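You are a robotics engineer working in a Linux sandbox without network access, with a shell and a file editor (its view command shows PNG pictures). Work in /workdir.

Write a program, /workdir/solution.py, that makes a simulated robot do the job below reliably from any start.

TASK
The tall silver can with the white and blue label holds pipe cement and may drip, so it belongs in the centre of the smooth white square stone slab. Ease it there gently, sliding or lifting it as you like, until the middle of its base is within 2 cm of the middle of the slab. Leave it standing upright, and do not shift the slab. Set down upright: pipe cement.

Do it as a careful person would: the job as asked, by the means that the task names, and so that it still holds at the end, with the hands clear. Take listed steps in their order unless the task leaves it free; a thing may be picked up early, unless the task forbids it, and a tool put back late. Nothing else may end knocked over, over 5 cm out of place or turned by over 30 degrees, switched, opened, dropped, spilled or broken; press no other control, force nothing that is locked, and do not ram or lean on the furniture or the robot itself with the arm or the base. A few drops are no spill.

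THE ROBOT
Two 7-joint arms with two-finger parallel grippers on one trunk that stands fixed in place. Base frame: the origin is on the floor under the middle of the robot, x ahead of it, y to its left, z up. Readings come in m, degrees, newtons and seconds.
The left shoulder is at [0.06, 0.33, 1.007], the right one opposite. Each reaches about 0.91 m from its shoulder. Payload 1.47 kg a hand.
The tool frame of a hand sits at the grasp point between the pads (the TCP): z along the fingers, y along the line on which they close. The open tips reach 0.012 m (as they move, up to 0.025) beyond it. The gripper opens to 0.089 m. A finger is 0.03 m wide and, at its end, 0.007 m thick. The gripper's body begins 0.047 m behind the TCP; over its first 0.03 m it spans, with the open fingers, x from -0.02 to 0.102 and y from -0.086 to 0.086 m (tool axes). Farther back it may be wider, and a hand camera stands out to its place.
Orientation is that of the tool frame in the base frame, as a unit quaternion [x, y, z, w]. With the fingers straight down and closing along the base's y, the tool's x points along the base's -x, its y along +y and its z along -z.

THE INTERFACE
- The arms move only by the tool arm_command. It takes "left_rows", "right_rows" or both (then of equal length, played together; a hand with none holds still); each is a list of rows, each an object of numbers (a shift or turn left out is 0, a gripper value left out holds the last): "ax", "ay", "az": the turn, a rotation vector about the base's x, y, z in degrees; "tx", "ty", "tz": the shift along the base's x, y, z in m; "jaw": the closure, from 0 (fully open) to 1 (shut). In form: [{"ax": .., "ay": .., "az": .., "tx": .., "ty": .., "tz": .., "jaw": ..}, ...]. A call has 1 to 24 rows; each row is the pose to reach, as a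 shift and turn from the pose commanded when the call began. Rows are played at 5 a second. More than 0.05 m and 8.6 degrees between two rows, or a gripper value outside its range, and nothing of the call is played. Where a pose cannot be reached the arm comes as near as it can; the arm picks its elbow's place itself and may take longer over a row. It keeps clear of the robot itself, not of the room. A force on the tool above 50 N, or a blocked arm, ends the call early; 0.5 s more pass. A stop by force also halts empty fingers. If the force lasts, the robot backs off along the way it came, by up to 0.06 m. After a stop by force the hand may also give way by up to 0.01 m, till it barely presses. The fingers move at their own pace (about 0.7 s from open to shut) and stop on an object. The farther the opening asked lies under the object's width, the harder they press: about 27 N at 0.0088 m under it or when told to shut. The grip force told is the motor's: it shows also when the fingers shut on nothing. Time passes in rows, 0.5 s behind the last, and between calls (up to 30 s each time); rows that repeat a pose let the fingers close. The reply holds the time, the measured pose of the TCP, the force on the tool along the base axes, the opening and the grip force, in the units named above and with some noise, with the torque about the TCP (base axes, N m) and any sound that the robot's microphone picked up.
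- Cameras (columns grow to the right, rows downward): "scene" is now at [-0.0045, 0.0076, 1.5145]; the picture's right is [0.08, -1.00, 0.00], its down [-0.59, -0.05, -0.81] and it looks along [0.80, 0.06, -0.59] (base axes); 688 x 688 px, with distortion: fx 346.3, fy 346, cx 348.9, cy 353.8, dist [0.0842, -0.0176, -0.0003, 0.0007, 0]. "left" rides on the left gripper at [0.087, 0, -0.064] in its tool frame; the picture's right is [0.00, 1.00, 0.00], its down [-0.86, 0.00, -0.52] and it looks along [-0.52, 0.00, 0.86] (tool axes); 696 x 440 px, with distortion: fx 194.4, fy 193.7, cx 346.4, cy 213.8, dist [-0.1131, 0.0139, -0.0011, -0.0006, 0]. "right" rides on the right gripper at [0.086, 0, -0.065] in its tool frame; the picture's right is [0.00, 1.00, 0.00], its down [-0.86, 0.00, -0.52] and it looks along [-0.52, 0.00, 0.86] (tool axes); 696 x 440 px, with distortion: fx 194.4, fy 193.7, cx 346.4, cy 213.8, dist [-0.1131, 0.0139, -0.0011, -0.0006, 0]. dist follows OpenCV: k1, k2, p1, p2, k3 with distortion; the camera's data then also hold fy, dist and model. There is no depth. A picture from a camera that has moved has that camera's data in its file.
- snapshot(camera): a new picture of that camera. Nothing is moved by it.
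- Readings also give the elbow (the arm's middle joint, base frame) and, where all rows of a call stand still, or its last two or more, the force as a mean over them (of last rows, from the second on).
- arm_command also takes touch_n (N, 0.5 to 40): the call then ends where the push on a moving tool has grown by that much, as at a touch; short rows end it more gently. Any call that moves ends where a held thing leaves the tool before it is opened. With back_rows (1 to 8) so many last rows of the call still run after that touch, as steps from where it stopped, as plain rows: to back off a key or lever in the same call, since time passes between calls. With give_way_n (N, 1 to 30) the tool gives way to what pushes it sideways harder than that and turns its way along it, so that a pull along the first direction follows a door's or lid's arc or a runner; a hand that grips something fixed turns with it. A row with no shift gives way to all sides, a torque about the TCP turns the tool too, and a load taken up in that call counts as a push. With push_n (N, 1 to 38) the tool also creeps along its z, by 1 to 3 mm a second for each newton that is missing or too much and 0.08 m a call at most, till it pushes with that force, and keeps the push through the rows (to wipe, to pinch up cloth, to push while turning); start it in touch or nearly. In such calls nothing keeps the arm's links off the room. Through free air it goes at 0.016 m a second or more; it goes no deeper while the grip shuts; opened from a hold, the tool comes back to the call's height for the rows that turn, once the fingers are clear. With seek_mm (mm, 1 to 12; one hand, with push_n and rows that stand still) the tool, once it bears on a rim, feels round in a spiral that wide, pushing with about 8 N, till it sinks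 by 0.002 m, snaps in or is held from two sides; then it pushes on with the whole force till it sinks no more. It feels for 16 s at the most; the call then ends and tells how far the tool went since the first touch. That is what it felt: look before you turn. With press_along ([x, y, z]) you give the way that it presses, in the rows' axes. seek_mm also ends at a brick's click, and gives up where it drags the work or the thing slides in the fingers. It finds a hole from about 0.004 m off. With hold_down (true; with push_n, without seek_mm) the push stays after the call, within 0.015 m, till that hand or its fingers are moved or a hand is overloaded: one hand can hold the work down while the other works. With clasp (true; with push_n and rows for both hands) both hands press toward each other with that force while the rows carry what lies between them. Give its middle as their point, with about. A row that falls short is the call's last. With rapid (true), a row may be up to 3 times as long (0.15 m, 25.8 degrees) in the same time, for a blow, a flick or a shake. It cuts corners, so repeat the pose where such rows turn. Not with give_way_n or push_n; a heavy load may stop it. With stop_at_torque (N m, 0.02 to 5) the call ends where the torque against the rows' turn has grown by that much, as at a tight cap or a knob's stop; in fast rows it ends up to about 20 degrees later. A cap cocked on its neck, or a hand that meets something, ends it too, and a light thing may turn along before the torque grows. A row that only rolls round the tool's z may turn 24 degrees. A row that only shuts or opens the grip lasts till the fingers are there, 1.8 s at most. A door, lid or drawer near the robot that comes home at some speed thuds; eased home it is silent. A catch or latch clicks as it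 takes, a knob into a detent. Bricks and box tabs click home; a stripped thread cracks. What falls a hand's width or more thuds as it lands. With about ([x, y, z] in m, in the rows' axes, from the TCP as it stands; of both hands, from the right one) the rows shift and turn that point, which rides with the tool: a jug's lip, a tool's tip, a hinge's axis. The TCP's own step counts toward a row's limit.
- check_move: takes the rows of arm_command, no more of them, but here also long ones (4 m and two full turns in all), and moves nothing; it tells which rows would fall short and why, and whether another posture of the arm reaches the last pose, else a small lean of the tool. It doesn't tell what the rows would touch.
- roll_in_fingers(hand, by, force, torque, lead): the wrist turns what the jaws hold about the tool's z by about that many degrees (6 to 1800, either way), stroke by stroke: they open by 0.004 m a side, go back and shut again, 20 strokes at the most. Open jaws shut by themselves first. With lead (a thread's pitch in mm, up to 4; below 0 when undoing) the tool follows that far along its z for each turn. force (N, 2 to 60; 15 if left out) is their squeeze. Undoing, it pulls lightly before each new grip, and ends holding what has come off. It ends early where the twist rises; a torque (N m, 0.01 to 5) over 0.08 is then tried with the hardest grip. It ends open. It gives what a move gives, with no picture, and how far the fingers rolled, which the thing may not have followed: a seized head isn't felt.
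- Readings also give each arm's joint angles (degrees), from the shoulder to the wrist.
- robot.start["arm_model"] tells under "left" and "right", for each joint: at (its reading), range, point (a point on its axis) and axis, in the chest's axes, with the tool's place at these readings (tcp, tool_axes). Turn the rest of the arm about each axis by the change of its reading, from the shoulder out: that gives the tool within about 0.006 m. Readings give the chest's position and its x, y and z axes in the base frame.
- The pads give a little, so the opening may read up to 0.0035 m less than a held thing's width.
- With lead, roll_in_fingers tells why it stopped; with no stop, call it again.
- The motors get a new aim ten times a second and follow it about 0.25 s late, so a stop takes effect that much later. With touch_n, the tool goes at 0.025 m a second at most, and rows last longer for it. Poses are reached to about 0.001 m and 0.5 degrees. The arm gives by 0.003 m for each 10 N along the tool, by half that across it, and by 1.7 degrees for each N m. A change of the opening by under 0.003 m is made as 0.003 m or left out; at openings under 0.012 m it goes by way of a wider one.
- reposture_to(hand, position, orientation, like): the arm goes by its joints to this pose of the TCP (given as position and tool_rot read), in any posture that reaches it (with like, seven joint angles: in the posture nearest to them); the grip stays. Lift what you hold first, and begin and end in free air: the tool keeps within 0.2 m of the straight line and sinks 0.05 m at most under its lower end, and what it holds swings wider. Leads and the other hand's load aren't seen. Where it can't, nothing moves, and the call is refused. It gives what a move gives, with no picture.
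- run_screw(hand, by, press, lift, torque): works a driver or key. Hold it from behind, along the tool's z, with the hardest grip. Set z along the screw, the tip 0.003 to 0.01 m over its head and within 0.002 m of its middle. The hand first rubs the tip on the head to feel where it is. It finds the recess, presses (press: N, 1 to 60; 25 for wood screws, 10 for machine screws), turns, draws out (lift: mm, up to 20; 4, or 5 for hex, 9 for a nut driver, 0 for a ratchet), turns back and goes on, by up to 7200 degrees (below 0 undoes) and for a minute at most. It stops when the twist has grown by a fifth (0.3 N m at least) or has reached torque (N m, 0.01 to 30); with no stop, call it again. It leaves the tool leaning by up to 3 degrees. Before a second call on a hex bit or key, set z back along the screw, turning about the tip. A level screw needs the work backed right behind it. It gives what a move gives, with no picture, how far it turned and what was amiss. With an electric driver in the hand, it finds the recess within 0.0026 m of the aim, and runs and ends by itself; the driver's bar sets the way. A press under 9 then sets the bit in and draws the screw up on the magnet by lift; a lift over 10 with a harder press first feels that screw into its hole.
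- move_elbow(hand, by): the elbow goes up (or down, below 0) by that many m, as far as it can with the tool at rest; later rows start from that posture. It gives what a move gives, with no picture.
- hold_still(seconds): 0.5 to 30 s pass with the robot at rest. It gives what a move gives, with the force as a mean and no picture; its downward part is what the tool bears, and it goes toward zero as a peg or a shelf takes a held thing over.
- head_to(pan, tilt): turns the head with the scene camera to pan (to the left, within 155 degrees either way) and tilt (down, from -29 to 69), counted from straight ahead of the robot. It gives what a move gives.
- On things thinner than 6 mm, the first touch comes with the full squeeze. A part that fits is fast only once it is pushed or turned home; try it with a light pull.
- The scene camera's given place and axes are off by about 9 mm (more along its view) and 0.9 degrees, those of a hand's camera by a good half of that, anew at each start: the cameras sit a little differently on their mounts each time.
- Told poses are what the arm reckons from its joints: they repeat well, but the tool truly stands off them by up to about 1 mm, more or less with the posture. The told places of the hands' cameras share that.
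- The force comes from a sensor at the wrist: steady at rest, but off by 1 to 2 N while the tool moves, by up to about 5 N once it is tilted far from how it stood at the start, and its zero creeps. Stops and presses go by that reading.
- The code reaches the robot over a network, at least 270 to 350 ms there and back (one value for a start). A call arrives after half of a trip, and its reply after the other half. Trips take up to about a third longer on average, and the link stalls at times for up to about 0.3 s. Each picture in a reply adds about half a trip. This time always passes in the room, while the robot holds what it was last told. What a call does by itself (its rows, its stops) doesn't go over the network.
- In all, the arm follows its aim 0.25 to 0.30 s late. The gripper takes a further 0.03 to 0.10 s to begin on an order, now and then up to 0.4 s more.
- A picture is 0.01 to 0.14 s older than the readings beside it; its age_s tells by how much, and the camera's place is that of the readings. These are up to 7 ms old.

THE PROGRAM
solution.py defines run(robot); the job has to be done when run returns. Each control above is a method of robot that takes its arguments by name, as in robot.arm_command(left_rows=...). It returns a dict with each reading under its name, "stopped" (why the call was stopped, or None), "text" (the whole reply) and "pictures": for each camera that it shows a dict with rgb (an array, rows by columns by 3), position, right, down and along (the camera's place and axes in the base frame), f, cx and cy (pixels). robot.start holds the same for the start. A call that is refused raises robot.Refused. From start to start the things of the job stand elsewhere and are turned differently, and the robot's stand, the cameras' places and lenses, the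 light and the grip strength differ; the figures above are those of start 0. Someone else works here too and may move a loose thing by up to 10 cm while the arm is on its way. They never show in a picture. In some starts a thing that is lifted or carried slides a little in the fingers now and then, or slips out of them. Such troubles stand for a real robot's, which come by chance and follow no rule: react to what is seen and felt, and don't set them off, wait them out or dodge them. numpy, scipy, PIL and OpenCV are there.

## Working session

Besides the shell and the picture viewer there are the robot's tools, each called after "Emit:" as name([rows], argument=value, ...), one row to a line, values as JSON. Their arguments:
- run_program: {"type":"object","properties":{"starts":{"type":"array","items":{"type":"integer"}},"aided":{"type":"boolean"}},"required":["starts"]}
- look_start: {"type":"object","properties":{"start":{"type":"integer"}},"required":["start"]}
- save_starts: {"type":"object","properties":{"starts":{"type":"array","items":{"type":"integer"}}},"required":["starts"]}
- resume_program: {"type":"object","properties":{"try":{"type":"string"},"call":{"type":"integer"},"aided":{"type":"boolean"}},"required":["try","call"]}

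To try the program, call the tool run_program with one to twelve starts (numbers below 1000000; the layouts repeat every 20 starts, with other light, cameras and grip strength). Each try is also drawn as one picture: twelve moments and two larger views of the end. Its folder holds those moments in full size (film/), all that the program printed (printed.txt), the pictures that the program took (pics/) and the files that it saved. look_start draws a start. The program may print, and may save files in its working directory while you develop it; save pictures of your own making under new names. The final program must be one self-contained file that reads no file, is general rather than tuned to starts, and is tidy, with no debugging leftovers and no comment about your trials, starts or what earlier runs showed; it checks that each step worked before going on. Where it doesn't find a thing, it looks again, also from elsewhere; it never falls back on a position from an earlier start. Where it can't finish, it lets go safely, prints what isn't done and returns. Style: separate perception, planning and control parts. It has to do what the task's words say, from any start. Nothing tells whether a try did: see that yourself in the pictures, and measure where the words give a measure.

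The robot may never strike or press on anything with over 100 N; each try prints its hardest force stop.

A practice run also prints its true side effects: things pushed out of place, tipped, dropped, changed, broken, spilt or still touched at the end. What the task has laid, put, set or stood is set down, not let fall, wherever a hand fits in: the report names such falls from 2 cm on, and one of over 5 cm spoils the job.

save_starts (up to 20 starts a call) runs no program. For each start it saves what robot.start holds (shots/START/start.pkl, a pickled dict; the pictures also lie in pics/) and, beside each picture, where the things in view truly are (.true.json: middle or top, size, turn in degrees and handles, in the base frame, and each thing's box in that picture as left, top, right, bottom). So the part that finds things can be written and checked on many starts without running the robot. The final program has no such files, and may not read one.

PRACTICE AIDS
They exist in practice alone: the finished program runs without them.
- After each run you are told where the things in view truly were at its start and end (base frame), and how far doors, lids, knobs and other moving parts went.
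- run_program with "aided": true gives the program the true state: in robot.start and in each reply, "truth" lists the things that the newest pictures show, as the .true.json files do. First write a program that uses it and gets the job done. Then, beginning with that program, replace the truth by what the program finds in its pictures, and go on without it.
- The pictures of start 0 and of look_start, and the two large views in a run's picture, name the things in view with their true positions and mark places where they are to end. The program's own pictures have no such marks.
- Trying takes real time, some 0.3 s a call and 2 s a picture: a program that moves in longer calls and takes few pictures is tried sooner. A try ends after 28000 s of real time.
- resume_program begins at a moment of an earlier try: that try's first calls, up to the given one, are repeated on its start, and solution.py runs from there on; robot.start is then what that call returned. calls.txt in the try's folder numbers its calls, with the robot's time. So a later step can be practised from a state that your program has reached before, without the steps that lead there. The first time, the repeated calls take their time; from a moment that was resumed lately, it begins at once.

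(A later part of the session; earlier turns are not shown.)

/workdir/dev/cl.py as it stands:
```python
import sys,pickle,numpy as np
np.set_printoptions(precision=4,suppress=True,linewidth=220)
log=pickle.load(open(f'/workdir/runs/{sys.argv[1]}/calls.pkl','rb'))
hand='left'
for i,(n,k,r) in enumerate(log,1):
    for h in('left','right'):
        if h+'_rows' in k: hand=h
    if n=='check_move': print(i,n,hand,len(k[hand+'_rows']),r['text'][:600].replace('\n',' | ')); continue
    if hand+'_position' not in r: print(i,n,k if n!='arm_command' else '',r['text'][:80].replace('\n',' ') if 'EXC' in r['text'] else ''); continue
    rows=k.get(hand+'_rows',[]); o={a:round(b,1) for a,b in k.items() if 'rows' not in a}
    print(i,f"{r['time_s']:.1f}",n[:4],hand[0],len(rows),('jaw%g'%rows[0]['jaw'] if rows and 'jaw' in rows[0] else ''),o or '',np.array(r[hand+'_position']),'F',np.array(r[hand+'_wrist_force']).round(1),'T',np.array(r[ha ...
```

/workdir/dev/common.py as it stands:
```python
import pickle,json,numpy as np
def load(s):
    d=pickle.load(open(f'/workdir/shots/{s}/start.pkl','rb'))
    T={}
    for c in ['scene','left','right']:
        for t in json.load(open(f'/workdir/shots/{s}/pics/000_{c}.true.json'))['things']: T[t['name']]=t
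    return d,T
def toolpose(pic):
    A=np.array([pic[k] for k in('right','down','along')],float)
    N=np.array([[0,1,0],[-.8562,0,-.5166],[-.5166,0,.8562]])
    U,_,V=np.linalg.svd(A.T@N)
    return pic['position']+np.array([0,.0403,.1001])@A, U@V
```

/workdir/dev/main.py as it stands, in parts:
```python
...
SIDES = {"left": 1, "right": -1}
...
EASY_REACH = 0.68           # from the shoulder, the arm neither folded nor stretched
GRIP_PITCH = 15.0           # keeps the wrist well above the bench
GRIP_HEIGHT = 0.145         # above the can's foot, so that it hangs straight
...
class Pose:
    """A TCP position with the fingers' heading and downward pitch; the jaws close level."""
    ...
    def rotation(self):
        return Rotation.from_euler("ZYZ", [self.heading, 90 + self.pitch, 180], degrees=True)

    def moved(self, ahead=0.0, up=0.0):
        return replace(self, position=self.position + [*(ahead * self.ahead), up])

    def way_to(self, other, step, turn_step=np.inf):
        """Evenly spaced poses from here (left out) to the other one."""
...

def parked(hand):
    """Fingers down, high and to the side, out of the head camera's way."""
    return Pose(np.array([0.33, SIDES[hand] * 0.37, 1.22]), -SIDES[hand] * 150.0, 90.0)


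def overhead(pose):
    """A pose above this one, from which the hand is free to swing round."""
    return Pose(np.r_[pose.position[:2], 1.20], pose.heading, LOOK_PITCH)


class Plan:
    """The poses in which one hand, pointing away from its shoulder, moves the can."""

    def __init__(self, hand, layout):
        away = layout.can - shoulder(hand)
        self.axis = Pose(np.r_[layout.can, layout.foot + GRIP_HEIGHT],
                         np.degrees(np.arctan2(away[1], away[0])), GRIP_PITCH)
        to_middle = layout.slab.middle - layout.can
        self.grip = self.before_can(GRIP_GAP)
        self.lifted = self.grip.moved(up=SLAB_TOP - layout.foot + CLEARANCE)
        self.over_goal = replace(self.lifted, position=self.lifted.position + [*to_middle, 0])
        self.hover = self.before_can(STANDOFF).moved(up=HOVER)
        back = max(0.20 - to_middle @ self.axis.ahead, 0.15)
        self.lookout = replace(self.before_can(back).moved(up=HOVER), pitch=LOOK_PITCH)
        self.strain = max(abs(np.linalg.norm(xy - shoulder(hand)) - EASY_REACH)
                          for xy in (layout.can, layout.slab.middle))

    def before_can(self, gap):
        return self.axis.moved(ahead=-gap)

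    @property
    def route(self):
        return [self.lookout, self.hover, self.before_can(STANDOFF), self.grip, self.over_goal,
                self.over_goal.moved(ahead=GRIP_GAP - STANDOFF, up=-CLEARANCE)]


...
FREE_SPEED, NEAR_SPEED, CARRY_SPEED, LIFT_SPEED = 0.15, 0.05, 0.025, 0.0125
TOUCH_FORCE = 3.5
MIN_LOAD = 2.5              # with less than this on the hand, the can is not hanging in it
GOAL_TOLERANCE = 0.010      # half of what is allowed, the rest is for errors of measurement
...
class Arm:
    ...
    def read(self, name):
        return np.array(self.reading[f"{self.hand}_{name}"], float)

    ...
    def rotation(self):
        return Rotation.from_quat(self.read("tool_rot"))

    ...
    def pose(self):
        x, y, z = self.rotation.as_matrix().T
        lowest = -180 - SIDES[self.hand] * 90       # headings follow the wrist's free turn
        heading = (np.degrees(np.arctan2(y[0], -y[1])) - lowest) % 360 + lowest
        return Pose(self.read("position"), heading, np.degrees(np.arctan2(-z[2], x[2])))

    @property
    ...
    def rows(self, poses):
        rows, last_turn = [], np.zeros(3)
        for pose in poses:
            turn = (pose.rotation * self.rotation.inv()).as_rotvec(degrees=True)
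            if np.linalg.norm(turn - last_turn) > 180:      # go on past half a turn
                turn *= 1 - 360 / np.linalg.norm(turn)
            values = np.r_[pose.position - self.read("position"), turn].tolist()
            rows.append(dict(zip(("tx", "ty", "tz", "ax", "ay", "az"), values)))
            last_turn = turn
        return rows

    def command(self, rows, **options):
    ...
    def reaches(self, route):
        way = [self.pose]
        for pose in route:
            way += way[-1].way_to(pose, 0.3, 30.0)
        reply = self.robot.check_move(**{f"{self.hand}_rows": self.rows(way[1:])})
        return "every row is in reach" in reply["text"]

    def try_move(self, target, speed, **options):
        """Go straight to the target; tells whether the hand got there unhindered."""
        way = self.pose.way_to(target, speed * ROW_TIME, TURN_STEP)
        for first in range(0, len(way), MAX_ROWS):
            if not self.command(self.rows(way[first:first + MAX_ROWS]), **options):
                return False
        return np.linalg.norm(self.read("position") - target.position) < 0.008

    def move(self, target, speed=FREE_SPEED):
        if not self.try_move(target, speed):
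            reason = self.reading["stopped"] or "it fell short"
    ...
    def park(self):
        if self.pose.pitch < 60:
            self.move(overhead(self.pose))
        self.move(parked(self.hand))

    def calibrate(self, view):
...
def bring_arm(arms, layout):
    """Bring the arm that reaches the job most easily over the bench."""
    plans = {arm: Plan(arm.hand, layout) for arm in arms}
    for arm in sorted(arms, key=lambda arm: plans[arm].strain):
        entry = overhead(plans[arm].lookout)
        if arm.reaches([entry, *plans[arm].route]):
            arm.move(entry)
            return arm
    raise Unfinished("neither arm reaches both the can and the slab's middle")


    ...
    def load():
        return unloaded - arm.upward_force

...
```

Emit:
run_program(starts=[112,113,114,115,116,117,118,119,31,131,128,127])

```text
start 112: the program ran to its end; ended at 59 s after 34 calls; force stops 0; side effects: none; picture: runs/011_start112/film.png
truly, at the start (base frame, m): pipe cement can middle [0.703, 0.198, 0.959], turned -89.0 degrees; quartz sample middle [0.641, 0.272, 0.866], turned -89.0 degrees
truly, at the end (base frame, m): pipe cement can middle [0.642, 0.272, 0.959], turned -89.0 degrees; quartz sample middle [0.641, 0.272, 0.866], turned -89.0 degrees
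truly, parts that move: wall cleat third screw slides from 0 (shut) to 16 (open) mm: 0 at the start, 0 to 0 on the way, 0 at the end
Done: the can stands upright 1 mm from the slab's middle.

start 113: the program ran to its end; ended at 59 s after 34 calls; force stops 0; side effects: none; picture: runs/011_start113/film.png
truly, at the start (base frame, m): pipe cement can middle [0.693, -0.022, 0.959], turned -89.0 degrees; quartz sample middle [0.631, 0.052, 0.866], turned -89.0 degrees
truly, at the end (base frame, m): pipe cement can middle [0.634, 0.051, 0.959], turned -89.0 degrees; quartz sample middle [0.631, 0.052, 0.866], turned -89.0 degrees
truly, parts that move: laser level switch turns from -25 (shut) to 25 (open) degrees: -25 at the start, -25 to -25 on the way, -25 at the end
Done: the can stands upright 1 mm from the slab's middle.

start 114: the program ran to its end; ended at 56 s after 34 calls; force stops 0; side effects: none; picture: runs/011_start114/film.png
truly, at the start (base frame, m): pipe cement can middle [0.506, 0.098, 0.959], turned 166.0 degrees; quartz sample middle [0.593, 0.139, 0.866], turned 166.0 degrees
truly, at the end (base frame, m): pipe cement can middle [0.594, 0.143, 0.959], turned 166.0 degrees; quartz sample middle [0.593, 0.139, 0.866], turned 166.0 degrees
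Done: the can stands upright 2 mm from the slab's middle.

start 115: the program ran to its end; ended at 57 s after 34 calls; force stops 0; side effects: none; picture: runs/011_start115/film.png
truly, at the start (base frame, m): pipe cement can middle [0.8, 0.076, 0.959], turned -29.0 degrees; quartz sample middle [0.705, 0.061, 0.866], turned -29.0 degrees
truly, at the end (base frame, m): pipe cement can middle [0.709, 0.061, 0.959], turned -29.0 degrees; quartz sample middle [0.705, 0.061, 0.866], turned -29.0 degrees
Done: the can stands upright 1 mm from the slab's middle.

start 116: the program ran to its end; ended at 63 s after 34 calls; force stops 0; side effects: none; picture: runs/011_start116/film.png
truly, at the start (base frame, m): pipe cement can middle [0.685, 0.002, 0.959], turned 19.0 degrees; quartz sample middle [0.633, -0.079, 0.866], turned 19.0 degrees
truly, at the end (base frame, m): pipe cement can middle [0.634, -0.08, 0.959], turned 19.0 degrees; quartz sample middle [0.633, -0.079, 0.866], turned 19.0 degrees
truly, parts that move: laser level switch turns from -25 (shut) to 25 (open) degrees: -25 at the start, -25 to -25 on the way, -25 at the end
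Done: the can stands upright 1 mm from the slab's middle.

start 117: the program ran to its end; ended at 93 s after 56 calls; force stops 0; side effects: none; picture: runs/011_start117/film.png
truly, at the start (base frame, m): pipe cement can middle [0.618, -0.022, 0.959], turned -117.0 degrees; quartz sample middle [0.598, 0.072, 0.866], turned -117.0 degrees
truly, at the end (base frame, m): pipe cement can middle [0.604, 0.075, 0.959], turned -120.0 degrees; quartz sample middle [0.598, 0.072, 0.866], turned -117.0 degrees
truly, parts that move: laser level switch turns from -25 (shut) to 25 (open) degrees: -25 at the start, -25 to -25 on the way, -25 at the end
The can no longer hangs free in the fingers; taking it anew.
Done: the can stands upright 4 mm from the slab's middle.

start 118: the program ran to its end; ended at 61 s after 34 calls; force stops 0; side effects: none; picture: runs/011_start118/film.png
truly, at the start (base frame, m): pipe cement can middle [0.79, 0.227, 0.959], turned -43.0 degrees; quartz sample middle [0.694, 0.235, 0.866], turned -43.0 degrees
truly, at the end (base frame, m): pipe cement can middle [0.691, 0.235, 0.959], turned -43.0 degrees; quartz sample middle [0.694, 0.235, 0.866], turned -43.0 degrees
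Done: the can stands upright 3 mm from the slab's middle.

start 119: the program ran to its end; ended at 8 s after 5 calls; force stops 0; side effects: none; picture: runs/011_start119/film.png
truly, at the start (base frame, m): pipe cement can middle [0.733, 0.319, 0.959], turned -9.0 degrees; quartz sample middle [0.65, 0.271, 0.866], turned -9.0 degrees
truly, at the end (base frame, m): pipe cement can middle [0.733, 0.319, 0.959], turned -9.0 degrees; quartz sample middle [0.65, 0.271, 0.866], turned -9.0 degrees
Not done: the can is not known to be in the slab's middle, as neither arm reaches both the can and the slab's middle.

start 31: the program ran to its end; ended at 58 s after 34 calls; force stops 0; side effects: none; picture: runs/011_start31/film.png
truly, at the start (base frame, m): pipe cement can middle [0.508, -0.007, 0.959], turned 93.0 degrees; quartz sample middle [0.572, -0.079, 0.866], turned 93.0 degrees
truly, at the end (base frame, m): pipe cement can middle [0.572, -0.077, 0.959], turned 93.0 degrees; quartz sample middle [0.572, -0.079, 0.866], turned 93.0 degrees
truly, parts that move: laser level switch turns from -25 (shut) to 25 (open) degrees: -25 at the start, -25 to -25 on the way, -25 at the end
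Done: the can stands upright 2 mm from the slab's middle.

start 131: the program ran to its end; ended at 58 s after 34 calls; force stops 0; side effects: none; picture: runs/011_start131/film.png
truly, at the start (base frame, m): pipe cement can middle [0.508, -0.007, 0.959], turned 93.0 degrees; quartz sample middle [0.572, -0.079, 0.866], turned 93.0 degrees
truly, at the end (base frame, m): pipe cement can middle [0.573, -0.082, 0.959], turned 92.0 degrees; quartz sample middle [0.572, -0.079, 0.866], turned 93.0 degrees
truly, parts that move: laser level switch turns from -25 (shut) to 25 (open) degrees: -25 at the start, -25 to -25 on the way, -25 at the end
Done: the can stands upright 1 mm from the slab's middle.

start 128: the program ran to its end; ended at 60 s after 34 calls; force stops 0; side effects: none; picture: runs/011_start128/film.png
truly, at the start (base frame, m): pipe cement can middle [0.796, 0.059, 0.959], turned -26.0 degrees; quartz sample middle [0.702, 0.038, 0.866], turned -26.0 degrees
truly, at the end (base frame, m): pipe cement can middle [0.7, 0.035, 0.959], turned -27.0 degrees; quartz sample middle [0.702, 0.038, 0.866], turned -26.0 degrees
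Done: the can stands upright 2 mm from the slab's middle.

start 127: the program ran to its end; ended at 8 s after 5 calls; force stops 0; side effects: none; picture: runs/011_start127/film.png
truly, at the start (base frame, m): pipe cement can middle [0.72, 0.332, 0.959], turned -14.0 degrees; quartz sample middle [0.633, 0.292, 0.866], turned -14.0 degrees
truly, at the end (base frame, m): pipe cement can middle [0.72, 0.332, 0.959], turned -14.0 degrees; quartz sample middle [0.633, 0.292, 0.866], turned -14.0 degrees
Not done: the can is not known to be in the slab's middle, as neither arm reaches both the can and the slab's middle.
```

```bash
cd /workdir/dev; for r in 010_start107 011_start119 011_start127; do python3 cl.py $r J; python3 -c "
import pickle
for n,k,r in pickle.load(open('../runs/$r/calls.pkl','rb')):
    if n=='check_move' and 'left_rows' in k:
        for row in list(k.values())[0][5:]: print({a:round(b,3) for a,b in row.items()})
"; done; python3 cl.py 009_start59 J | sed -n 1,14p
```

```text
1 1.9 arm_ l 5   [0.3299 0.3701 1.2198] F [ 0.  -0.1 -0.1] T [0.03 0.   0.  ] o 0.0888 g 0.1  J[-81 -46  32 100  25 118 165] 
2 5.4 arm_ r 13   [ 0.3299 -0.3696  1.2202] F [-0.2  0.3  0.2] T [-0.03  0.    0.  ] o 0.0888 g 0.0  J[  23  -33  -17  102  -10  110 -145] 
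3 snapshot {'camera': 'scene'} 
4 check_move left 12 left hand would fall short: row 2, 3, 4, 5, 6, 7, 8, 9, 10, 11, 12 (row 2: the arm would meet the robot's body; short by 0.007 m and 9.0 degrees; another posture of the arm reaches the last pose)
5 check_move right 10 right hand would fall short: row 8 (row 8: the arm is stretched; short by 0.007 m and 0.0 degrees; another posture of the arm reaches the last pose)
{'tx': 0.113, 'ty': -0.053, 'tz': -0.02, 'ax': -64.151, 'ay': -16.293, 'az': 135.963}
{'tx': 0.113, 'ty': -0.053, 'tz': -0.108, 'ax': -64.151, 'ay': -16.293, 'az': 135.963}
{'tx': 0.293, 'ty': -0.059, 'tz': -0.108, 'ax': -93.857, 'ay': -23.698, 'az': 120.958}
{'tx': 0.293, 'ty': -0.059, 'tz': -0.203, 'ax': -93.857, 'ay': -23.698, 'az': 120.958}
{'tx': 0.387, 'ty': -0.062, 'tz': -0.203, 'ax': -93.857, 'ay': -23.698, 'az': 120.958}
{'tx': 0.306, 'ty': -0.1, 'tz': -0.193, 'ax': -93.857, 'ay': -23.698, 'az': 120.958}
{'tx': 0.212, 'ty': -0.097, 'tz': -0.203, 'ax': -93.857, 'ay': -23.698, 'az': 120.958}
1 2.3 arm_ l 7   [0.33   0.3699 1.2204] F [ 0.2 -0.4 -0.4] T [0.05 0.03 0.  ] o 0.0888 g 0.0  J[-65 -39  28 101  19 113 175] 
2 5.9 arm_ r 13   [ 0.3299 -0.3707  1.2192] F [ 0.5  0.3 -0.2] T [-0.04  0.07  0.  ] o 0.0888 g 0.0  J[  24  -33  -18  102  -10  110 -145] 
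3 snapshot {'camera': 'scene'} 
4 check_move left 12 left hand would fall short: row 2, 3, 4, 5, 6, 7, 8, 9, 10, 11, 12 (row 2: the arm would meet the robot's body; short by 0.007 m and 9.0 degrees; another posture of the arm reaches the last pose)
5 check_move right 10 right hand would fall short: row 8 (row 8: the arm is stretched; short by 0.004 m and 0.0 degrees; another posture of the arm reaches the last pose)
{'tx': 0.114, 'ty': -0.055, 'tz': -0.02, 'ax': -64.385, 'ay': -15.961, 'az': 135.547}
{'tx': 0.114, 'ty': -0.055, 'tz': -0.108, 'ax': -64.385, 'ay': -15.961, 'az': 135.547}
{'tx': 0.29, 'ty': -0.062, 'tz': -0.108, 'ax': -94.041, 'ay': -23.297, 'az': 120.514}
{'tx': 0.29, 'ty': -0.062, 'tz': -0.203, 'ax': -94.041, 'ay': -23.297, 'az': 120.514}
{'tx': 0.384, 'ty': -0.065, 'tz': -0.203, 'ax': -94.041, 'ay': -23.297, 'az': 120.514}
{'tx': 0.306, 'ty': -0.111, 'tz': -0.193, 'ax': -94.041, 'ay': -23.297, 'az': 120.514}
{'tx': 0.212, 'ty': -0.107, 'tz': -0.203, 'ax': -94.041, 'ay': -23.297, 'az': 120.514}
1 1.9 arm_ l 5   [0.3291 0.3704 1.22  ] F [0.2 0.3 0. ] T [-0.04  0.04 -0.01] o 0.0889 g 0.0  J[-70 -41  30 101  21 115 172] 
2 5.8 arm_ r 15   [ 0.3304 -0.3696  1.2198] F [0.5 0.8 0. ] T [-0.09  0.07  0.01] o 0.0889 g 0.0  J[  26  -34  -19  102  -11  110 -143] 
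3 snapshot {'camera': 'scene'} 
4 check_move left 12 left hand would fall short: row 2, 3, 4, 5, 6, 7, 8, 9, 10, 11, 12 (row 2: the arm would meet the robot's body; short by 0.009 m and 10.0 degrees; another posture of the arm reaches the last pose)
5 check_move right 10 right hand would fall short: row 8 (row 8: the arm is stretched; short by 0.038 m and 0.0 degrees; another posture of the arm reaches the last pose)
{'tx': 0.131, 'ty': -0.041, 'tz': -0.02, 'ax': -64.048, 'ay': -17.291, 'az': 137.656}
{'tx': 0.131, 'ty': -0.041, 'tz': -0.108, 'ax': -64.048, 'ay': -17.291, 'az': 137.656}
{'tx': 0.316, 'ty': -0.041, 'tz': -0.108, 'ax': -93.791, 'ay': -25.217, 'az': 122.434}
{'tx': 0.316, 'ty': -0.041, 'tz': -0.203, 'ax': -93.791, 'ay': -25.217, 'az': 122.434}
{'tx': 0.41, 'ty': -0.042, 'tz': -0.203, 'ax': -93.791, 'ay': -25.217, 'az': 122.434}
{'tx': 0.325, 'ty': -0.08, 'tz': -0.193, 'ax': -93.791, 'ay': -25.217, 'az': 122.434}
{'tx': 0.231, 'ty': -0.08, 'tz': -0.203, 'ax': -93.791, 'ay': -25.217, 'az': 122.434}
1 1.9 arm_ l 5   [0.3297 0.3697 1.2197] F [-0.3 -0.1  0. ] T [ 0.02 -0.04  0.  ] o 0.0888 g 0.0  J[  59  -43  -31  100  -23  116 -125] 
2 5.8 arm_ r 15   [ 0.3294 -0.3702  1.2199] F [ 0.2  0.  -0.2] T [0.01 0.02 0.  ] o 0.0888 g 0.0  J[  15  -32  -13  102   -7  109 -149] 
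3 snapshot {'camera': 'scene'} 
4 check_move left 12 every row is in reach
5 12.7 arm_ l 22   [0.4481 0.3322 1.2002] F [-0.2 -0.1 -0.7] T [ 0.02 -0.1   0.01] o 0.0888 g 0.0  J[ -1 -51   0 142   0  38  -1] 
6 14.2 arm_ l 3   [0.4493 0.3306 1.1117] F [-0.3 -0.6 -0.4] T [ 0.06 -0.07  0.06] o 0.0888 g 0.0  J[ -1 -52   1 157   1  25   0] 
7 15.6 hold l 0  {'seconds': 0.5} [0.4493 0.3308 1.1118] F [-0.1 -0.2 -0.5] T [ 0.02 -0.07  0.02] o 0.0888 g 0.1  J[ -1 -52   0 157   1  25   0] 
8 snapshot {'camera': 'left'} 
9 check_move left 6 every row is in reach
10 19.3 arm_ l 7   [0.6358 0.3217 1.1127] F [-0.3 -0.5 -0.5] T [ 0.03 -0.11  0.08] o 0.0888 g 0.0  J[ -1  -4   2 142   0 -33   0] 
11 20.6 hold l 0  {'seconds': 0.5} [0.6359 0.3217 1.112 ] F [-0.2 -0.6 -0.5] T [ 0.03 -0.09  0.1 ] o 0.0888 g 0.1  J[ -1  -4   2 142   0 -33   0] 
12 snapshot {'camera': 'left'} 
13 22.4 arm_ l 1   [0.6359 0.3217 1.112 ] F [-0.2 -0.7 -0.5] T [ 0.02 -0.09  0.11] o 0.0888 g 0.0  J[ -1  -4   2 142   0 -33   0] 
14 24.8 arm_ l 7   [0.4555 0.3239 1.1118] F [ 0.  -0.3 -0.3] T [ 0.02 -0.05  0.03] o 0.0888 g 0.0  J[  1 -51   0 157  -1  24   1] 
```

```bash
cd /workdir/dev && python3 - <<'E'
from common import *
import glob
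np.set_printoptions(precision=2,suppress=True,linewidth=220)
for s in range(20):
    d,T=load(s); print(s,*[f"{np.array(d[h+'_position'])} {np.array(d[h+'_tool_rot'])} {np.array(d[h+'_joint angles']).round().astype(int)}" for h in('left','right')])
for f in sorted(glob.glob('../runs/01*/calls.pkl')):
    log=pickle.load(open(f,'rb'))
    if len(log)<10: continue
    h='left' if 'left_rows' in log[4][1] else 'right'
    g=[r for n,k,r in log if n=='arm_command' and list(k.values())[0][0].get('jaw')==1][0]
    E=np.array([r[h+'_elbow'] for n,k,r in log if h+'_elbow' in r])
    J=lambda r:np.array(r[h+'_joint angles']).round().astype(int)
    print(f[8:-10],h[0],'park',J(log[1][2]),'entry',J(log[4][2]),'grip',J(g),'elbow min z',E[E[:,2].argmin()])
E
```

```text
0 [0.35 0.17 1.09] [0. 1. 0. 0.] [  75  -35  -32  121  -18   89 -132] [ 0.37 -0.14  1.11] [0. 1. 0. 0.] [  62  -25  -23  115   -9   88 -139]
1 [0.37 0.13 1.11] [0. 1. 0. 0.] [  46  -20  -10  112   -4   87 -143] [ 0.36 -0.16  1.2 ] [0. 1. 0. 0.] [  66  -24  -25   99  -10  103 -139]
2 [0.4  0.23 1.1 ] [0. 1. 0. 0.] [  92  -46  -48  117  -33   97 -130] [ 0.38 -0.11  1.16] [0. 1. 0. 0.] [  52  -16  -14  101   -4   94 -142]
3 [0.29 0.26 1.19] [0. 1. 0. 0.] [  58  -44  -20  113  -15  109 -141] [ 0.39 -0.01  1.17] [0. 1. 0. 0.] [  39    0    5   84    0   96 -136]
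4 [0.4  0.23 1.1 ] [ 0.  1. -0.  0.] [  86  -40  -46  116  -28   93 -135] [ 0.36 -0.16  1.14] [0. 1. 0. 0.] [  69  -29  -28  112  -13   94 -136]
5 [0.39 0.03 1.07] [0. 1. 0. 0.] [  42   -7    0  107    0   80 -138] [ 0.3  -0.25  1.17] [0. 1. 0. 0.] [  62  -45  -22  116  -16  106 -138]
6 [0.34 0.19 1.11] [0. 1. 0. 0.] [  50  -33  -16  122   -9   90 -144] [ 0.37 -0.12  1.19] [0. 1. 0. 0.] [  53  -15  -15   94   -4  100 -142]
7 [0.34 0.31 1.11] [ 0.  1.  0. -0.] [  52  -45  -28  124  -20   96 -152] [0.32 0.02 1.14] [0. 1. 0. 0.] [  49   -6    4   96    0   90 -127]
8 [0.36 0.15 1.15] [0. 1. 0. 0.] [  76  -28  -32  108  -15   96 -134] [ 0.37 -0.13  1.13] [0. 1. 0. 0.] [  56  -21  -18  110   -6   90 -141]
9 [0.37 0.14 1.2 ] [0. 1. 0. 0.] [  66  -20  -25   96   -8  102 -139] [ 0.35 -0.17  1.15] [ 0.  1. -0.  0.] [  69  -30  -27  111  -13   96 -136]
10 [0.36 0.15 1.12] [ 0.  1.  0. -0.] [  56  -25  -19  114   -8   90 -141] [ 0.37 -0.12  1.17] [ 0.  1. -0.  0.] [  59  -18  -20  101   -6   96 -140]
11 [0.36 0.15 1.15] [0. 1. 0. 0.] [  59  -24  -20  109   -8   94 -140] [ 0.35 -0.17  1.19] [ 0.  1. -0. -0.] [  66  -27  -25  103  -11  102 -139]
12 [0.29 0.27 1.18] [0. 1. 0. 0.] [  69  -49  -24  115  -19  111 -134] [ 0.46 -0.07  1.15] [0. 1. 0. 0.] [  37    2   -4   84    0   93 -147]
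13 [0.36 0.16 1.17] [-0.  1.  0.  0.] [  55  -23  -18  104   -7   98 -142] [ 0.37 -0.11  1.1 ] [0. 1. 0. 0.] [  54  -20  -16  114   -5   84 -140]
14 [0.32 0.22 1.15] [ 0.  1.  0. -0.] [  60  -38  -22  116  -14  100 -140] [ 0.38 -0.07  1.18] [0. 1. 0. 0.] [  36   -8    2   90    0   98 -142]
15 [0.34 0.19 1.18] [-0.  1.  0.  0.] [  70  -32  -27  106  -14  103 -136] [ 0.38 -0.1   1.14] [0. 1. 0. 0.] [  53  -16  -14  103   -4   92 -141]
16 [0.36 0.15 1.11] [0. 1. 0. 0.] [  70  -29  -29  117  -14   90 -135] [ 0.36 -0.15  1.19] [0. 1. 0. 0.] [  70  -24  -28  101  -11  101 -137]
17 [0.35 0.17 1.16] [-0.  1. -0.  0.] [  46  -25  -12  109   -5   95 -145] [ 0.36 -0.16  1.18] [0. 1. 0. 0.] [  70  -27  -28  104  -12  100 -137]
18 [0.34 0.32 1.17] [ 0.  1. -0.  0.] [  82  -55  -35  111  -31  114 -134] [ 0.32 -0.03  1.15] [0. 1. 0. 0.] [  43  -13    6  100    1   93 -132]
19 [0.33 0.33 1.13] [0. 1. 0. 0.] [-58 -51  30 122  24 104 148] [0.39 0.01 1.17] [0. 1. 0. 0.] [  32    3   14   80   -1   97 -134]
010_start100 r park [  34  -36  -22  102  -14  111 -139] entry [ 12 -30  21 128  23  31 -17] grip [ 62  32 -34 116 -14 -41  26] elbow min z [ 0.22 -0.21  1.23]
010_start101 l park [  32  -35  -22  102  -13  111 -141] entry [  7 -48  21 137  35  42 -26] grip [ 88  10 -52 150  -6 -52  11] elbow min z [-0.13  0.35  1.24]
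010_start102 r park [  41  -37  -25  102  -16  112 -136] entry [ 16 -30  17 129  20  30 -14] grip [ 63  19 -30 134  -7 -46  13] elbow min z [ 0.15 -0.16  1.24]
010_start103 r park [  22  -33  -16  102   -9  109 -146] entry [  8 -23  32 121  26  30 -18] grip [ 62  27 -21 120  -6 -41  13] elbow min z [ 0.22 -0.17  1.2 ]
010_start104 l park [  59  -43  -31  101  -23  116 -126] entry [ 17 -43   5 139   9  34  -6] grip [ 34  18 -11 133  -4 -46   6] elbow min z [-0.    0.49  1.25]
010_start105 l park [  28  -34  -20  102  -12  110 -142] entry [ 12 -28  28 125  30  32 -21] grip [ 85  31 -49 124 -15 -46  32] elbow min z [0.17 0.13 1.19]
010_start106 l park [  65  -46  -32  100  -26  118 -122] entry [ 27 -29  -2 130  -1  29   1] grip [ 23  38   3  99   4 -32  -5] elbow min z [0.26 0.24 1.21]
010_start108 l park [  52  -40  -29  101  -20  114 -130] entry [ 18 -24   2 126   2  28  -2] grip [ 18  40   3  96   2 -31  -4] elbow min z [0.28 0.26 1.2 ]
010_start109 l park [  46  -39  -27  101  -18  113 -133] entry [ 18 -45  15 138  25  38 -18] grip [ 62  34 -34 112 -14 -39  28] elbow min z [0.18 0.17 1.23]
010_start110 r park [  40  -37  -25  102  -16  112 -136] entry [ 15 -43  19 136  30  38 -22] grip [ 76  22 -42 134 -10 -48  19] elbow min z [ 0.18 -0.21  1.25]
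010_start111 l park [  36  -36  -23  102  -14  111 -139] entry [  8 -50  19 139  33  42 -24] grip [ 84  11 -51 149  -7 -52  12] elbow min z [-0.14  0.32  1.22]
011_start112 l park [  53  -41  -30  101  -20  115 -130] entry [  3 -55   6 144  12  42  -9] grip [ 23  21 -14 129  -3 -45   6] elbow min z [-0.16  0.34  1.21]
011_start113 r park [  40  -37  -25  102  -16  112 -136] entry [ 11 -31  13 130  17  31 -12] grip [ 47  30 -28 117 -10 -41  20] elbow min z [ 0.2  -0.21  1.24]
011_start114 r park [  20  -33  -16  102   -9  109 -146] entry [  3 -37  31 129  40  38 -29] grip [ 88  23 -52 137 -12 -49  24] elbow min z [ 0.16 -0.15  1.22]
011_start115 l park [  46  -39  -27  101  -18  113 -133] entry [ 12 -26   6 128   6  28  -4] grip [ 21  39  -5  97  -5 -32   7] elbow min z [0.27 0.25 1.2 ]
011_start116 l park [  41  -37  -25  101  -16  112 -136] entry [ 13 -25  12 126  11  29  -8] grip [ 44  29 -22 117  -8 -40  16] elbow min z [0.17 0.18 1.24]
011_start117 r park [  36  -36  -23  102  -14  111 -138] entry [  8 -37  17 133  23  33 -17] grip [ 61  22 -38 133 -10 -47  18] elbow min z [ 0.27 -0.31  1.22]
011_start118 l park [  59  -43  -31  101  -23  116 -126] entry [  9 -37  -1 135  -2  32   1] grip [  6  32   3 110   1 -36  -2] elbow min z [0.26 0.31 1.23]
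011_start128 l park [  38  -36  -24  102  -15  112 -138] entry [  8 -25   9 126  10  29  -7] grip [ 21  39  -2  97  -2 -31   3] elbow min z [0.27 0.25 1.2 ]
011_start131 l park [  32  -35  -22  102  -13  110 -140] entry [  7 -49  21 138  35  42 -26] grip [ 90  13 -57 149  -7 -52  14] elbow min z [-0.13  0.35  1.24]
011_start31 l park [  37  -36  -24  102  -15  111 -138] entry [ 10 -46  20 137  31  40 -23] grip [ 83  11 -50 149  -7 -52  12] elbow min z [-0.12  0.34  1.25]
```

```bash
cd /workdir/dev && python3 - <<'E'
s=open('main.py').read()
def rep(a,b):
    global s
    assert s.count(a)==1,a
    s=s.replace(a,b)
a=s.index('def parked(hand)'); b=s.index('class Plan:')
s=s[:a]+'''def parked(hand, pose):
    """This pose shifted up and to the side, out of the head camera's way."""
    return replace(pose, position=np.array([0.33, SIDES[hand] * 0.37, 1.22]))


'''+s[b:]
rep('''        self.strain = max(''','''        self.entry = self.lookout.moved(up=0.10)    # high enough for the arm to swing round
        self.strain = max(''')
rep('''GRIP_PITCH = 15.0 ''','''WORK_POSTURE = [10, -40, 15, 135, 20, 35, -15]      # elbow up, wrist far from its limits
GRIP_PITCH = 15.0 ''')
rep('''        lowest = -180 - SIDES[self.hand] * 90       # headings follow the wrist's free turn
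        heading = (np.degrees(np.arctan2(y[0], -y[1])) - lowest) % 360 + lowest
        return Pose(self.read("position"), heading, np.degrees(np.arctan2(-z[2], x[2])))
''','''        heading, pitch = np.degrees(np.arctan2([y[0], -z[2]], [-y[1], x[2]]))
        return Pose(self.read("position"), heading, pitch)
''')
rep('''        rows, last_turn = [], np.zeros(3)
        for pose in poses:
            turn = (pose.rotation * self.rotation.inv()).as_rotvec(degrees=True)
            if np.linalg.norm(turn - last_turn) > 180:      # go on past half a turn
                turn *= 1 - 360 / np.linalg.norm(turn)
            values = np.r_[pose.position - self.read("position"), turn].tolist()
            rows.append(dict(zip(("tx", "ty", "tz", "ax", "ay", "az"), values)))
            last_turn = turn
        return rows
''','''        tcp, back = self.read("position"), self.rotation.inv()
        values = [np.r_[pose.position - tcp, (pose.rotation * back).as_rotvec(degrees=True)]
                  for pose in poses]
        return [dict(zip(("tx", "ty", "tz", "ax", "ay", "az"), row.tolist())) for row in values]
''')
rep('''        way = [self.pose]
        for pose in route:
            way += way[-1].way_to(pose, 0.3, 30.0)
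        reply = self.robot.check_move(**{f"{self.hand}_rows": self.rows(way[1:])})
        return "every row is in reach" in reply["text"]

    def try_move(self, target, speed, **options):''','''        reply = self.robot.check_move(**{f"{self.hand}_rows": self.rows(route)})
        return "every row is in reach" in reply["text"]

    def is_at(self, target, tolerance=POSE_TOLERANCE):
        return np.linalg.norm(self.read("position") - target.position) < tolerance

    def swing_to(self, target):
        """Go by the joints to the target, into the working posture; tells whether it did."""
        try:
            self.reading = self.robot.reposture_to(
                hand=self.hand, position=target.position.tolist(),
                orientation=target.rotation.as_quat().tolist(), like=WORK_POSTURE)
        except self.robot.Refused:
            return False
        return self.is_at(target)

    def try_move(self, target, speed, tolerance=POSE_TOLERANCE, **options):''')
rep('''        return np.linalg.norm(self.read("position") - target.position) < 0.008

    def move(self, target, speed=FREE_SPEED):
        if not self.try_move(target, speed):''','''        return self.is_at(target, tolerance)

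    def move(self, target, speed=FREE_SPEED, tolerance=POSE_TOLERANCE):
        if not self.try_move(target, speed, tolerance):''')
rep('''        if self.pose.pitch < 60:
            self.move(overhead(self.pose))
        self.move(parked(self.hand))
''','''        self.move(parked(self.hand, self.pose), tolerance=0.10)
''')
rep('''TOUCH_FORCE = 3.5
''','''POSE_TOLERANCE = 0.008
TOUCH_FORCE = 3.5
''')
rep('''        entry = overhead(plans[arm].lookout)
        if arm.reaches([entry, *plans[arm].route]):
            arm.move(entry)
            return arm
''','''        if arm.swing_to(plans[arm].entry) and arm.reaches(plans[arm].route):
            return arm
        arm.park()
''')
open('main.py','w').write(s)
E
python3 mk.py dbg; grep -n overhead main.py; sed -i "s/        if h+'_rows' in k: hand=h/        if h+'_rows' in k or k.get('hand')==h: hand=h/; s/o={a:round(b,1) for a,b in k.items() if 'rows' not in a}/o={a:b for a,b in k.items() if a in('touch_n',)}/" cl.py; cd ..; python3 -c "import solution"
```

```text
(no output)
```

Emit:
run_program(starts=[107,119,127,19,114,105])

```text
start 107: the program ran to its end; ended at 59 s after 34 calls; force stops 0; side effects: none; picture: runs/012_start107/film.png
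truly, at the start (base frame, m): pipe cement can middle [0.72, 0.332, 0.959], turned -14.0 degrees; quartz sample middle [0.633, 0.292, 0.866], turned -14.0 degrees
truly, at the end (base frame, m): pipe cement can middle [0.635, 0.294, 0.959], turned -14.0 degrees; quartz sample middle [0.633, 0.292, 0.866], turned -14.0 degrees
Done: the can stands upright 2 mm from the slab's middle.

start 119: the program ran to its end; ended at 64 s after 34 calls; force stops 0; side effects: none; picture: runs/012_start119/film.png
truly, at the start (base frame, m): pipe cement can middle [0.733, 0.319, 0.959], turned -9.0 degrees; quartz sample middle [0.65, 0.271, 0.866], turned -9.0 degrees
truly, at the end (base frame, m): pipe cement can middle [0.653, 0.273, 0.959], turned -9.0 degrees; quartz sample middle [0.65, 0.271, 0.866], turned -9.0 degrees
truly, parts that move: wall cleat third screw slides from 0 (shut) to 16 (open) mm: 0 at the start, 0 to 0 on the way, 0 at the end
Done: the can stands upright 2 mm from the slab's middle.

start 127: the program ran to its end; ended at 59 s after 34 calls; force stops 0; side effects: none; picture: runs/012_start127/film.png
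truly, at the start (base frame, m): pipe cement can middle [0.72, 0.332, 0.959], turned -14.0 degrees; quartz sample middle [0.633, 0.292, 0.866], turned -14.0 degrees
truly, at the end (base frame, m): pipe cement can middle [0.631, 0.29, 0.959], turned -14.0 degrees; quartz sample middle [0.633, 0.292, 0.866], turned -14.0 degrees
Done: the can stands upright 3 mm from the slab's middle.

start 19: the program ran to its end; ended at 59 s after 34 calls; force stops 0; side effects: none; picture: runs/012_start19/film.png
truly, at the start (base frame, m): pipe cement can middle [0.733, 0.319, 0.959], turned -9.0 degrees; quartz sample middle [0.65, 0.271, 0.866], turned -9.0 degrees
truly, at the end (base frame, m): pipe cement can middle [0.651, 0.275, 0.959], turned -10.0 degrees; quartz sample middle [0.65, 0.271, 0.866], turned -9.0 degrees
truly, parts that move: wall cleat third screw slides from 0 (shut) to 16 (open) mm: 0 at the start, 0 to 0 on the way, 0 at the end
Done: the can stands upright 3 mm from the slab's middle.

start 114: the program ran to its end; ended at 57 s after 34 calls; force stops 0; side effects: none; picture: runs/012_start114/film.png
truly, at the start (base frame, m): pipe cement can middle [0.506, 0.098, 0.959], turned 166.0 degrees; quartz sample middle [0.593, 0.139, 0.866], turned 166.0 degrees
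truly, at the end (base frame, m): pipe cement can middle [0.594, 0.142, 0.959], turned 167.0 degrees; quartz sample middle [0.593, 0.139, 0.866], turned 166.0 degrees
Done: the can stands upright 1 mm from the slab's middle.

start 105: the program ran to its end; ended at 61 s after 34 calls; force stops 0; side effects: none; picture: runs/012_start105/film.png
truly, at the start (base frame, m): pipe cement can middle [0.524, -0.156, 0.959], turned 102.0 degrees; quartz sample middle [0.598, -0.217, 0.866], turned 102.0 degrees; air hose coupler middle [0.737, -0.51, 0.889], turned -90.0 degrees; nailer magazine catch middle [0.754, -0.587, 0.905], slid to 0.0 (shut 0.0, open 0.018)
truly, at the end (base frame, m): pipe cement can middle [0.598, -0.217, 0.959], turned 102.0 degrees; quartz sample middle [0.598, -0.217, 0.866], turned 102.0 degrees; laser level switch middle [0.82, -0.203, 0.975], turned to -25.0 degrees (shut -25.0, open 25.0); laser level middle [0.82, -0.187, 0.91], turned 0.0 degrees
truly, parts that move: nailer magazine catch slides from 0 (shut) to 18 (open) mm: 0 at the start, 0 to 0 on the way, 0 at the end; laser level switch turns from -25 (shut) to 25 (open) degrees: -25 at the start, -25 to -25 on the way, -25 at the end
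Done: the can stands upright 1 mm from the slab's middle.
```

```bash
cd /workdir/dev && for r in 107 19 114; do python3 cl.py 012_start$r J | sed -n 1,7p; done; python3 - <<'E'
import pickle
log=pickle.load(open('../runs/012_start107/calls.pkl','rb')); print(log[3][2]['text'][:900])
E
python3 ev.py '010*' '011*' '012*' > /tmp/ev.txt; grep -c . /tmp/ev.txt; grep -e NONE -e NOCAL -e False /tmp/ev.txt; grep -o 'fing [0-9.]*' /tmp/ev.txt | sort | uniq -c | head -5; grep -o 'band [0-9.]*' /tmp/ev.txt | sort | uniq -c | head -8;  grep -o 'band [0-9.]*/[0-9.]*' /tmp/ev.txt | cut -d/ -f2| sort -r | uniq -c | head -3; grep -o ' [0-9]*/56' /tmp/ev.txt | sort | uniq -c | head -5; grep -o 'tcp.*' /tmp/ev.txt | tr '\n' ' '
```

```text
1 1.6 arm_ l 3   [0.3296 0.3703 1.2203] F [ 0.1 -0.3 -0.1] T [0.05 0.   0.  ] o 0.0888 g 0.1  J[-62 -38  27 101  18 113 146] 
2 5.1 arm_ r 13   [ 0.3302 -0.3705  1.2198] F [0.1 0.3 0.1] T [-0.03  0.01  0.  ] o 0.0888 g 0.1  J[  37  -36  -24  102  -15  111 -168] 
3 snapshot {'camera': 'scene'} 
4 10.4 repo l 0   [0.4416 0.3175 1.2121] F [-0.3  0.   0.1] T [ 0.01 -0.05  0.06] o 0.0888 g 0.0  J[ -7 -52   5 141  10  41  -8] 
5 check_move left 6 every row is in reach
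6 12.5 arm_ l 4   [0.4412 0.3168 1.1117] F [-0.1 -0.1  0.2] T [ 0.01 -0.01  0.08] o 0.0888 g 0.0  J[ -4 -55   6 158  12  26  -8] 
7 13.8 hold l 0   [0.4413 0.317  1.1121] F [ 0.  -0.1  0.4] T [0.02 0.01 0.08] o 0.0888 g 0.0  J[ -4 -55   6 158  12  26  -8] 
1 1.8 arm_ l 4   [0.3297 0.3704 1.2203] F [0.2 0.  0.2] T [0.   0.03 0.  ] o 0.0889 g 0.1  J[-62 -38  27 101  18 113 147] 
2 5.3 arm_ r 13   [ 0.3294 -0.3709  1.2201] F [-0.1  0.3  0. ] T [-0.04 -0.01  0.  ] o 0.0889 g 0.0  J[  31  -35  -21  102  -12  110 -171] 
3 snapshot {'camera': 'scene'} 
4 10.6 repo l 0   [0.4621 0.3257 1.2117] F [-0.1  0.3  0. ] T [ 0.    0.02 -0.09] o 0.0889 g 0.1  J[ -7 -48   5 139   9  39  -7] 
5 check_move left 6 every row is in reach
6 12.6 arm_ l 4   [0.4613 0.3257 1.1115] F [0.  0.5 0. ] T [-0.02  0.06 -0.11] o 0.0889 g 0.1  J[ -5 -49   6 156  11  23  -8] 
7 14.0 hold l 0   [0.4616 0.3255 1.1126] F [-0.1  0.1  0. ] T [ 0.    0.03 -0.08] o 0.0889 g 0.0  J[ -5 -49   6 156  11  24  -8] 
1 1.9 arm_ l 5   [0.3289 0.3703 1.2196] F [-0.2  0.2 -0.1] T [-0.02 -0.01 -0.01] o 0.0887 g 0.0  J[  76  -51  -33   99  -31  122 -144] 
2 5.0 arm_ r 11   [ 0.3299 -0.3699  1.2198] F [0.1 0.4 0.2] T [-0.05  0.03  0.  ] o 0.0887 g 0.1  J[  35  -36  -23  102  -14  111 -169] 
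3 snapshot {'camera': 'scene'} 
4 10.2 repo r 0   [0.4081 0.0041 1.2123] F [1.  0.6 0.7] T [-0.11  0.17  0.04] o 0.0887 g 0.0  J[ 17 -33  21 128  25  35 -18] 
5 check_move right 6 every row is in reach
6 12.1 arm_ r 4   [0.4094 0.0034 1.1114] F [1.2 1.  0.9] T [-0.17  0.2   0.02] o 0.0887 g 0.0  J[ 22 -31  22 143  31  18 -23] 
7 13.4 hold r 0   [0.4091 0.0034 1.1115] F [0.9 0.8 0.9] T [-0.14  0.18  0.02] o 0.0887 g 0.2  J[ 22 -31  22 143  31  18 -23] 
time_s: 10.4
left_position: [0.4416, 0.3175, 1.2121]
left_tool_rot: [0.906, -0.015, 0.423, 0.007]
left_wrist_force: [-0.3, 0.0, 0.1]
left_ft_torque: [0.01, -0.05, 0.06]
left_opening: 0.0888
left_grip_force: 0.0
left_joint angles: [-6.6, -52.0, 5.4, 140.8, 10.2, 41.3, -7.6]
left_elbow: [-0.1372, 0.3019, 1.228]
right_position: [0.33, -0.3701, 1.22]
right_tool_rot: [0.0, 1.0, 0.0, 0.001]
right_wrist_force: [0.1, 0.0, 0.1]
right_ft_torque: [0.0, 0.01, 0.01]
right_opening: 0.0888
right_grip_force: 0.0
right_joint angles: [37.1, -36.1, -23.7, 101.8, -14.8, 111.2, -167.9]
right_elbow: [-0.034, -0.4281, 1.2721]
chest position: [0.0, -0.0001, 1.0071]
chest axes: [[1.0, 0.0, 0.0], [0.0, 1.0, 0.0], [0.0, 0.0, 1.0]]
head pan, tilt: [16.6, 37.6]
255
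      1 fing 0.70
      8 fing 0.74
      4 fing 0.78
      4 fing 0.81
      6 fing 0.85
      2 band 0.68
      1 band 0.70
      2 band 0.71
      1 band 0.73
      1 band 0.77
      2 band 0.78
      2 band 0.79
      2 band 0.80
     12 0.29
      6 0.28
     13 0.27
      3  45/56
      2  46/56
      2  47/56
     15  48/56
     14  49/56
tcp[-5.8 -0.3] tcp[-5.6 -0.1] tcp[-5.0 -0.3] tcp[-5.9 -0.5] tcp[-5.7 -0.9] tcp[-5.5 -0.0] tcp[-6.5 -0.6] tcp[-4.0  2.3] tcp[-5.3  0.3] tcp[-5.2 -0.0] tcp[-4.2  0.1] tcp[-5.3 -0.6] tcp[-5.4 -0.1] tcp[-6.1  0.1] tcp[-6.2 -3.6] tcp[-6.2  0.8] tcp[-5.9  1.2] tcp[-6.6  0.6] tcp[-6.8  0.5] tcp[-5.4  0.6] tcp[-5.7  0.0] tcp[-4.7 -0.4] tcp[-4.4  0.5] tcp[-5.8 -0.2] tcp[-4.8 -0.3] tcp[-5.2 -0.3] tcp[-5.3  0.4] 
```

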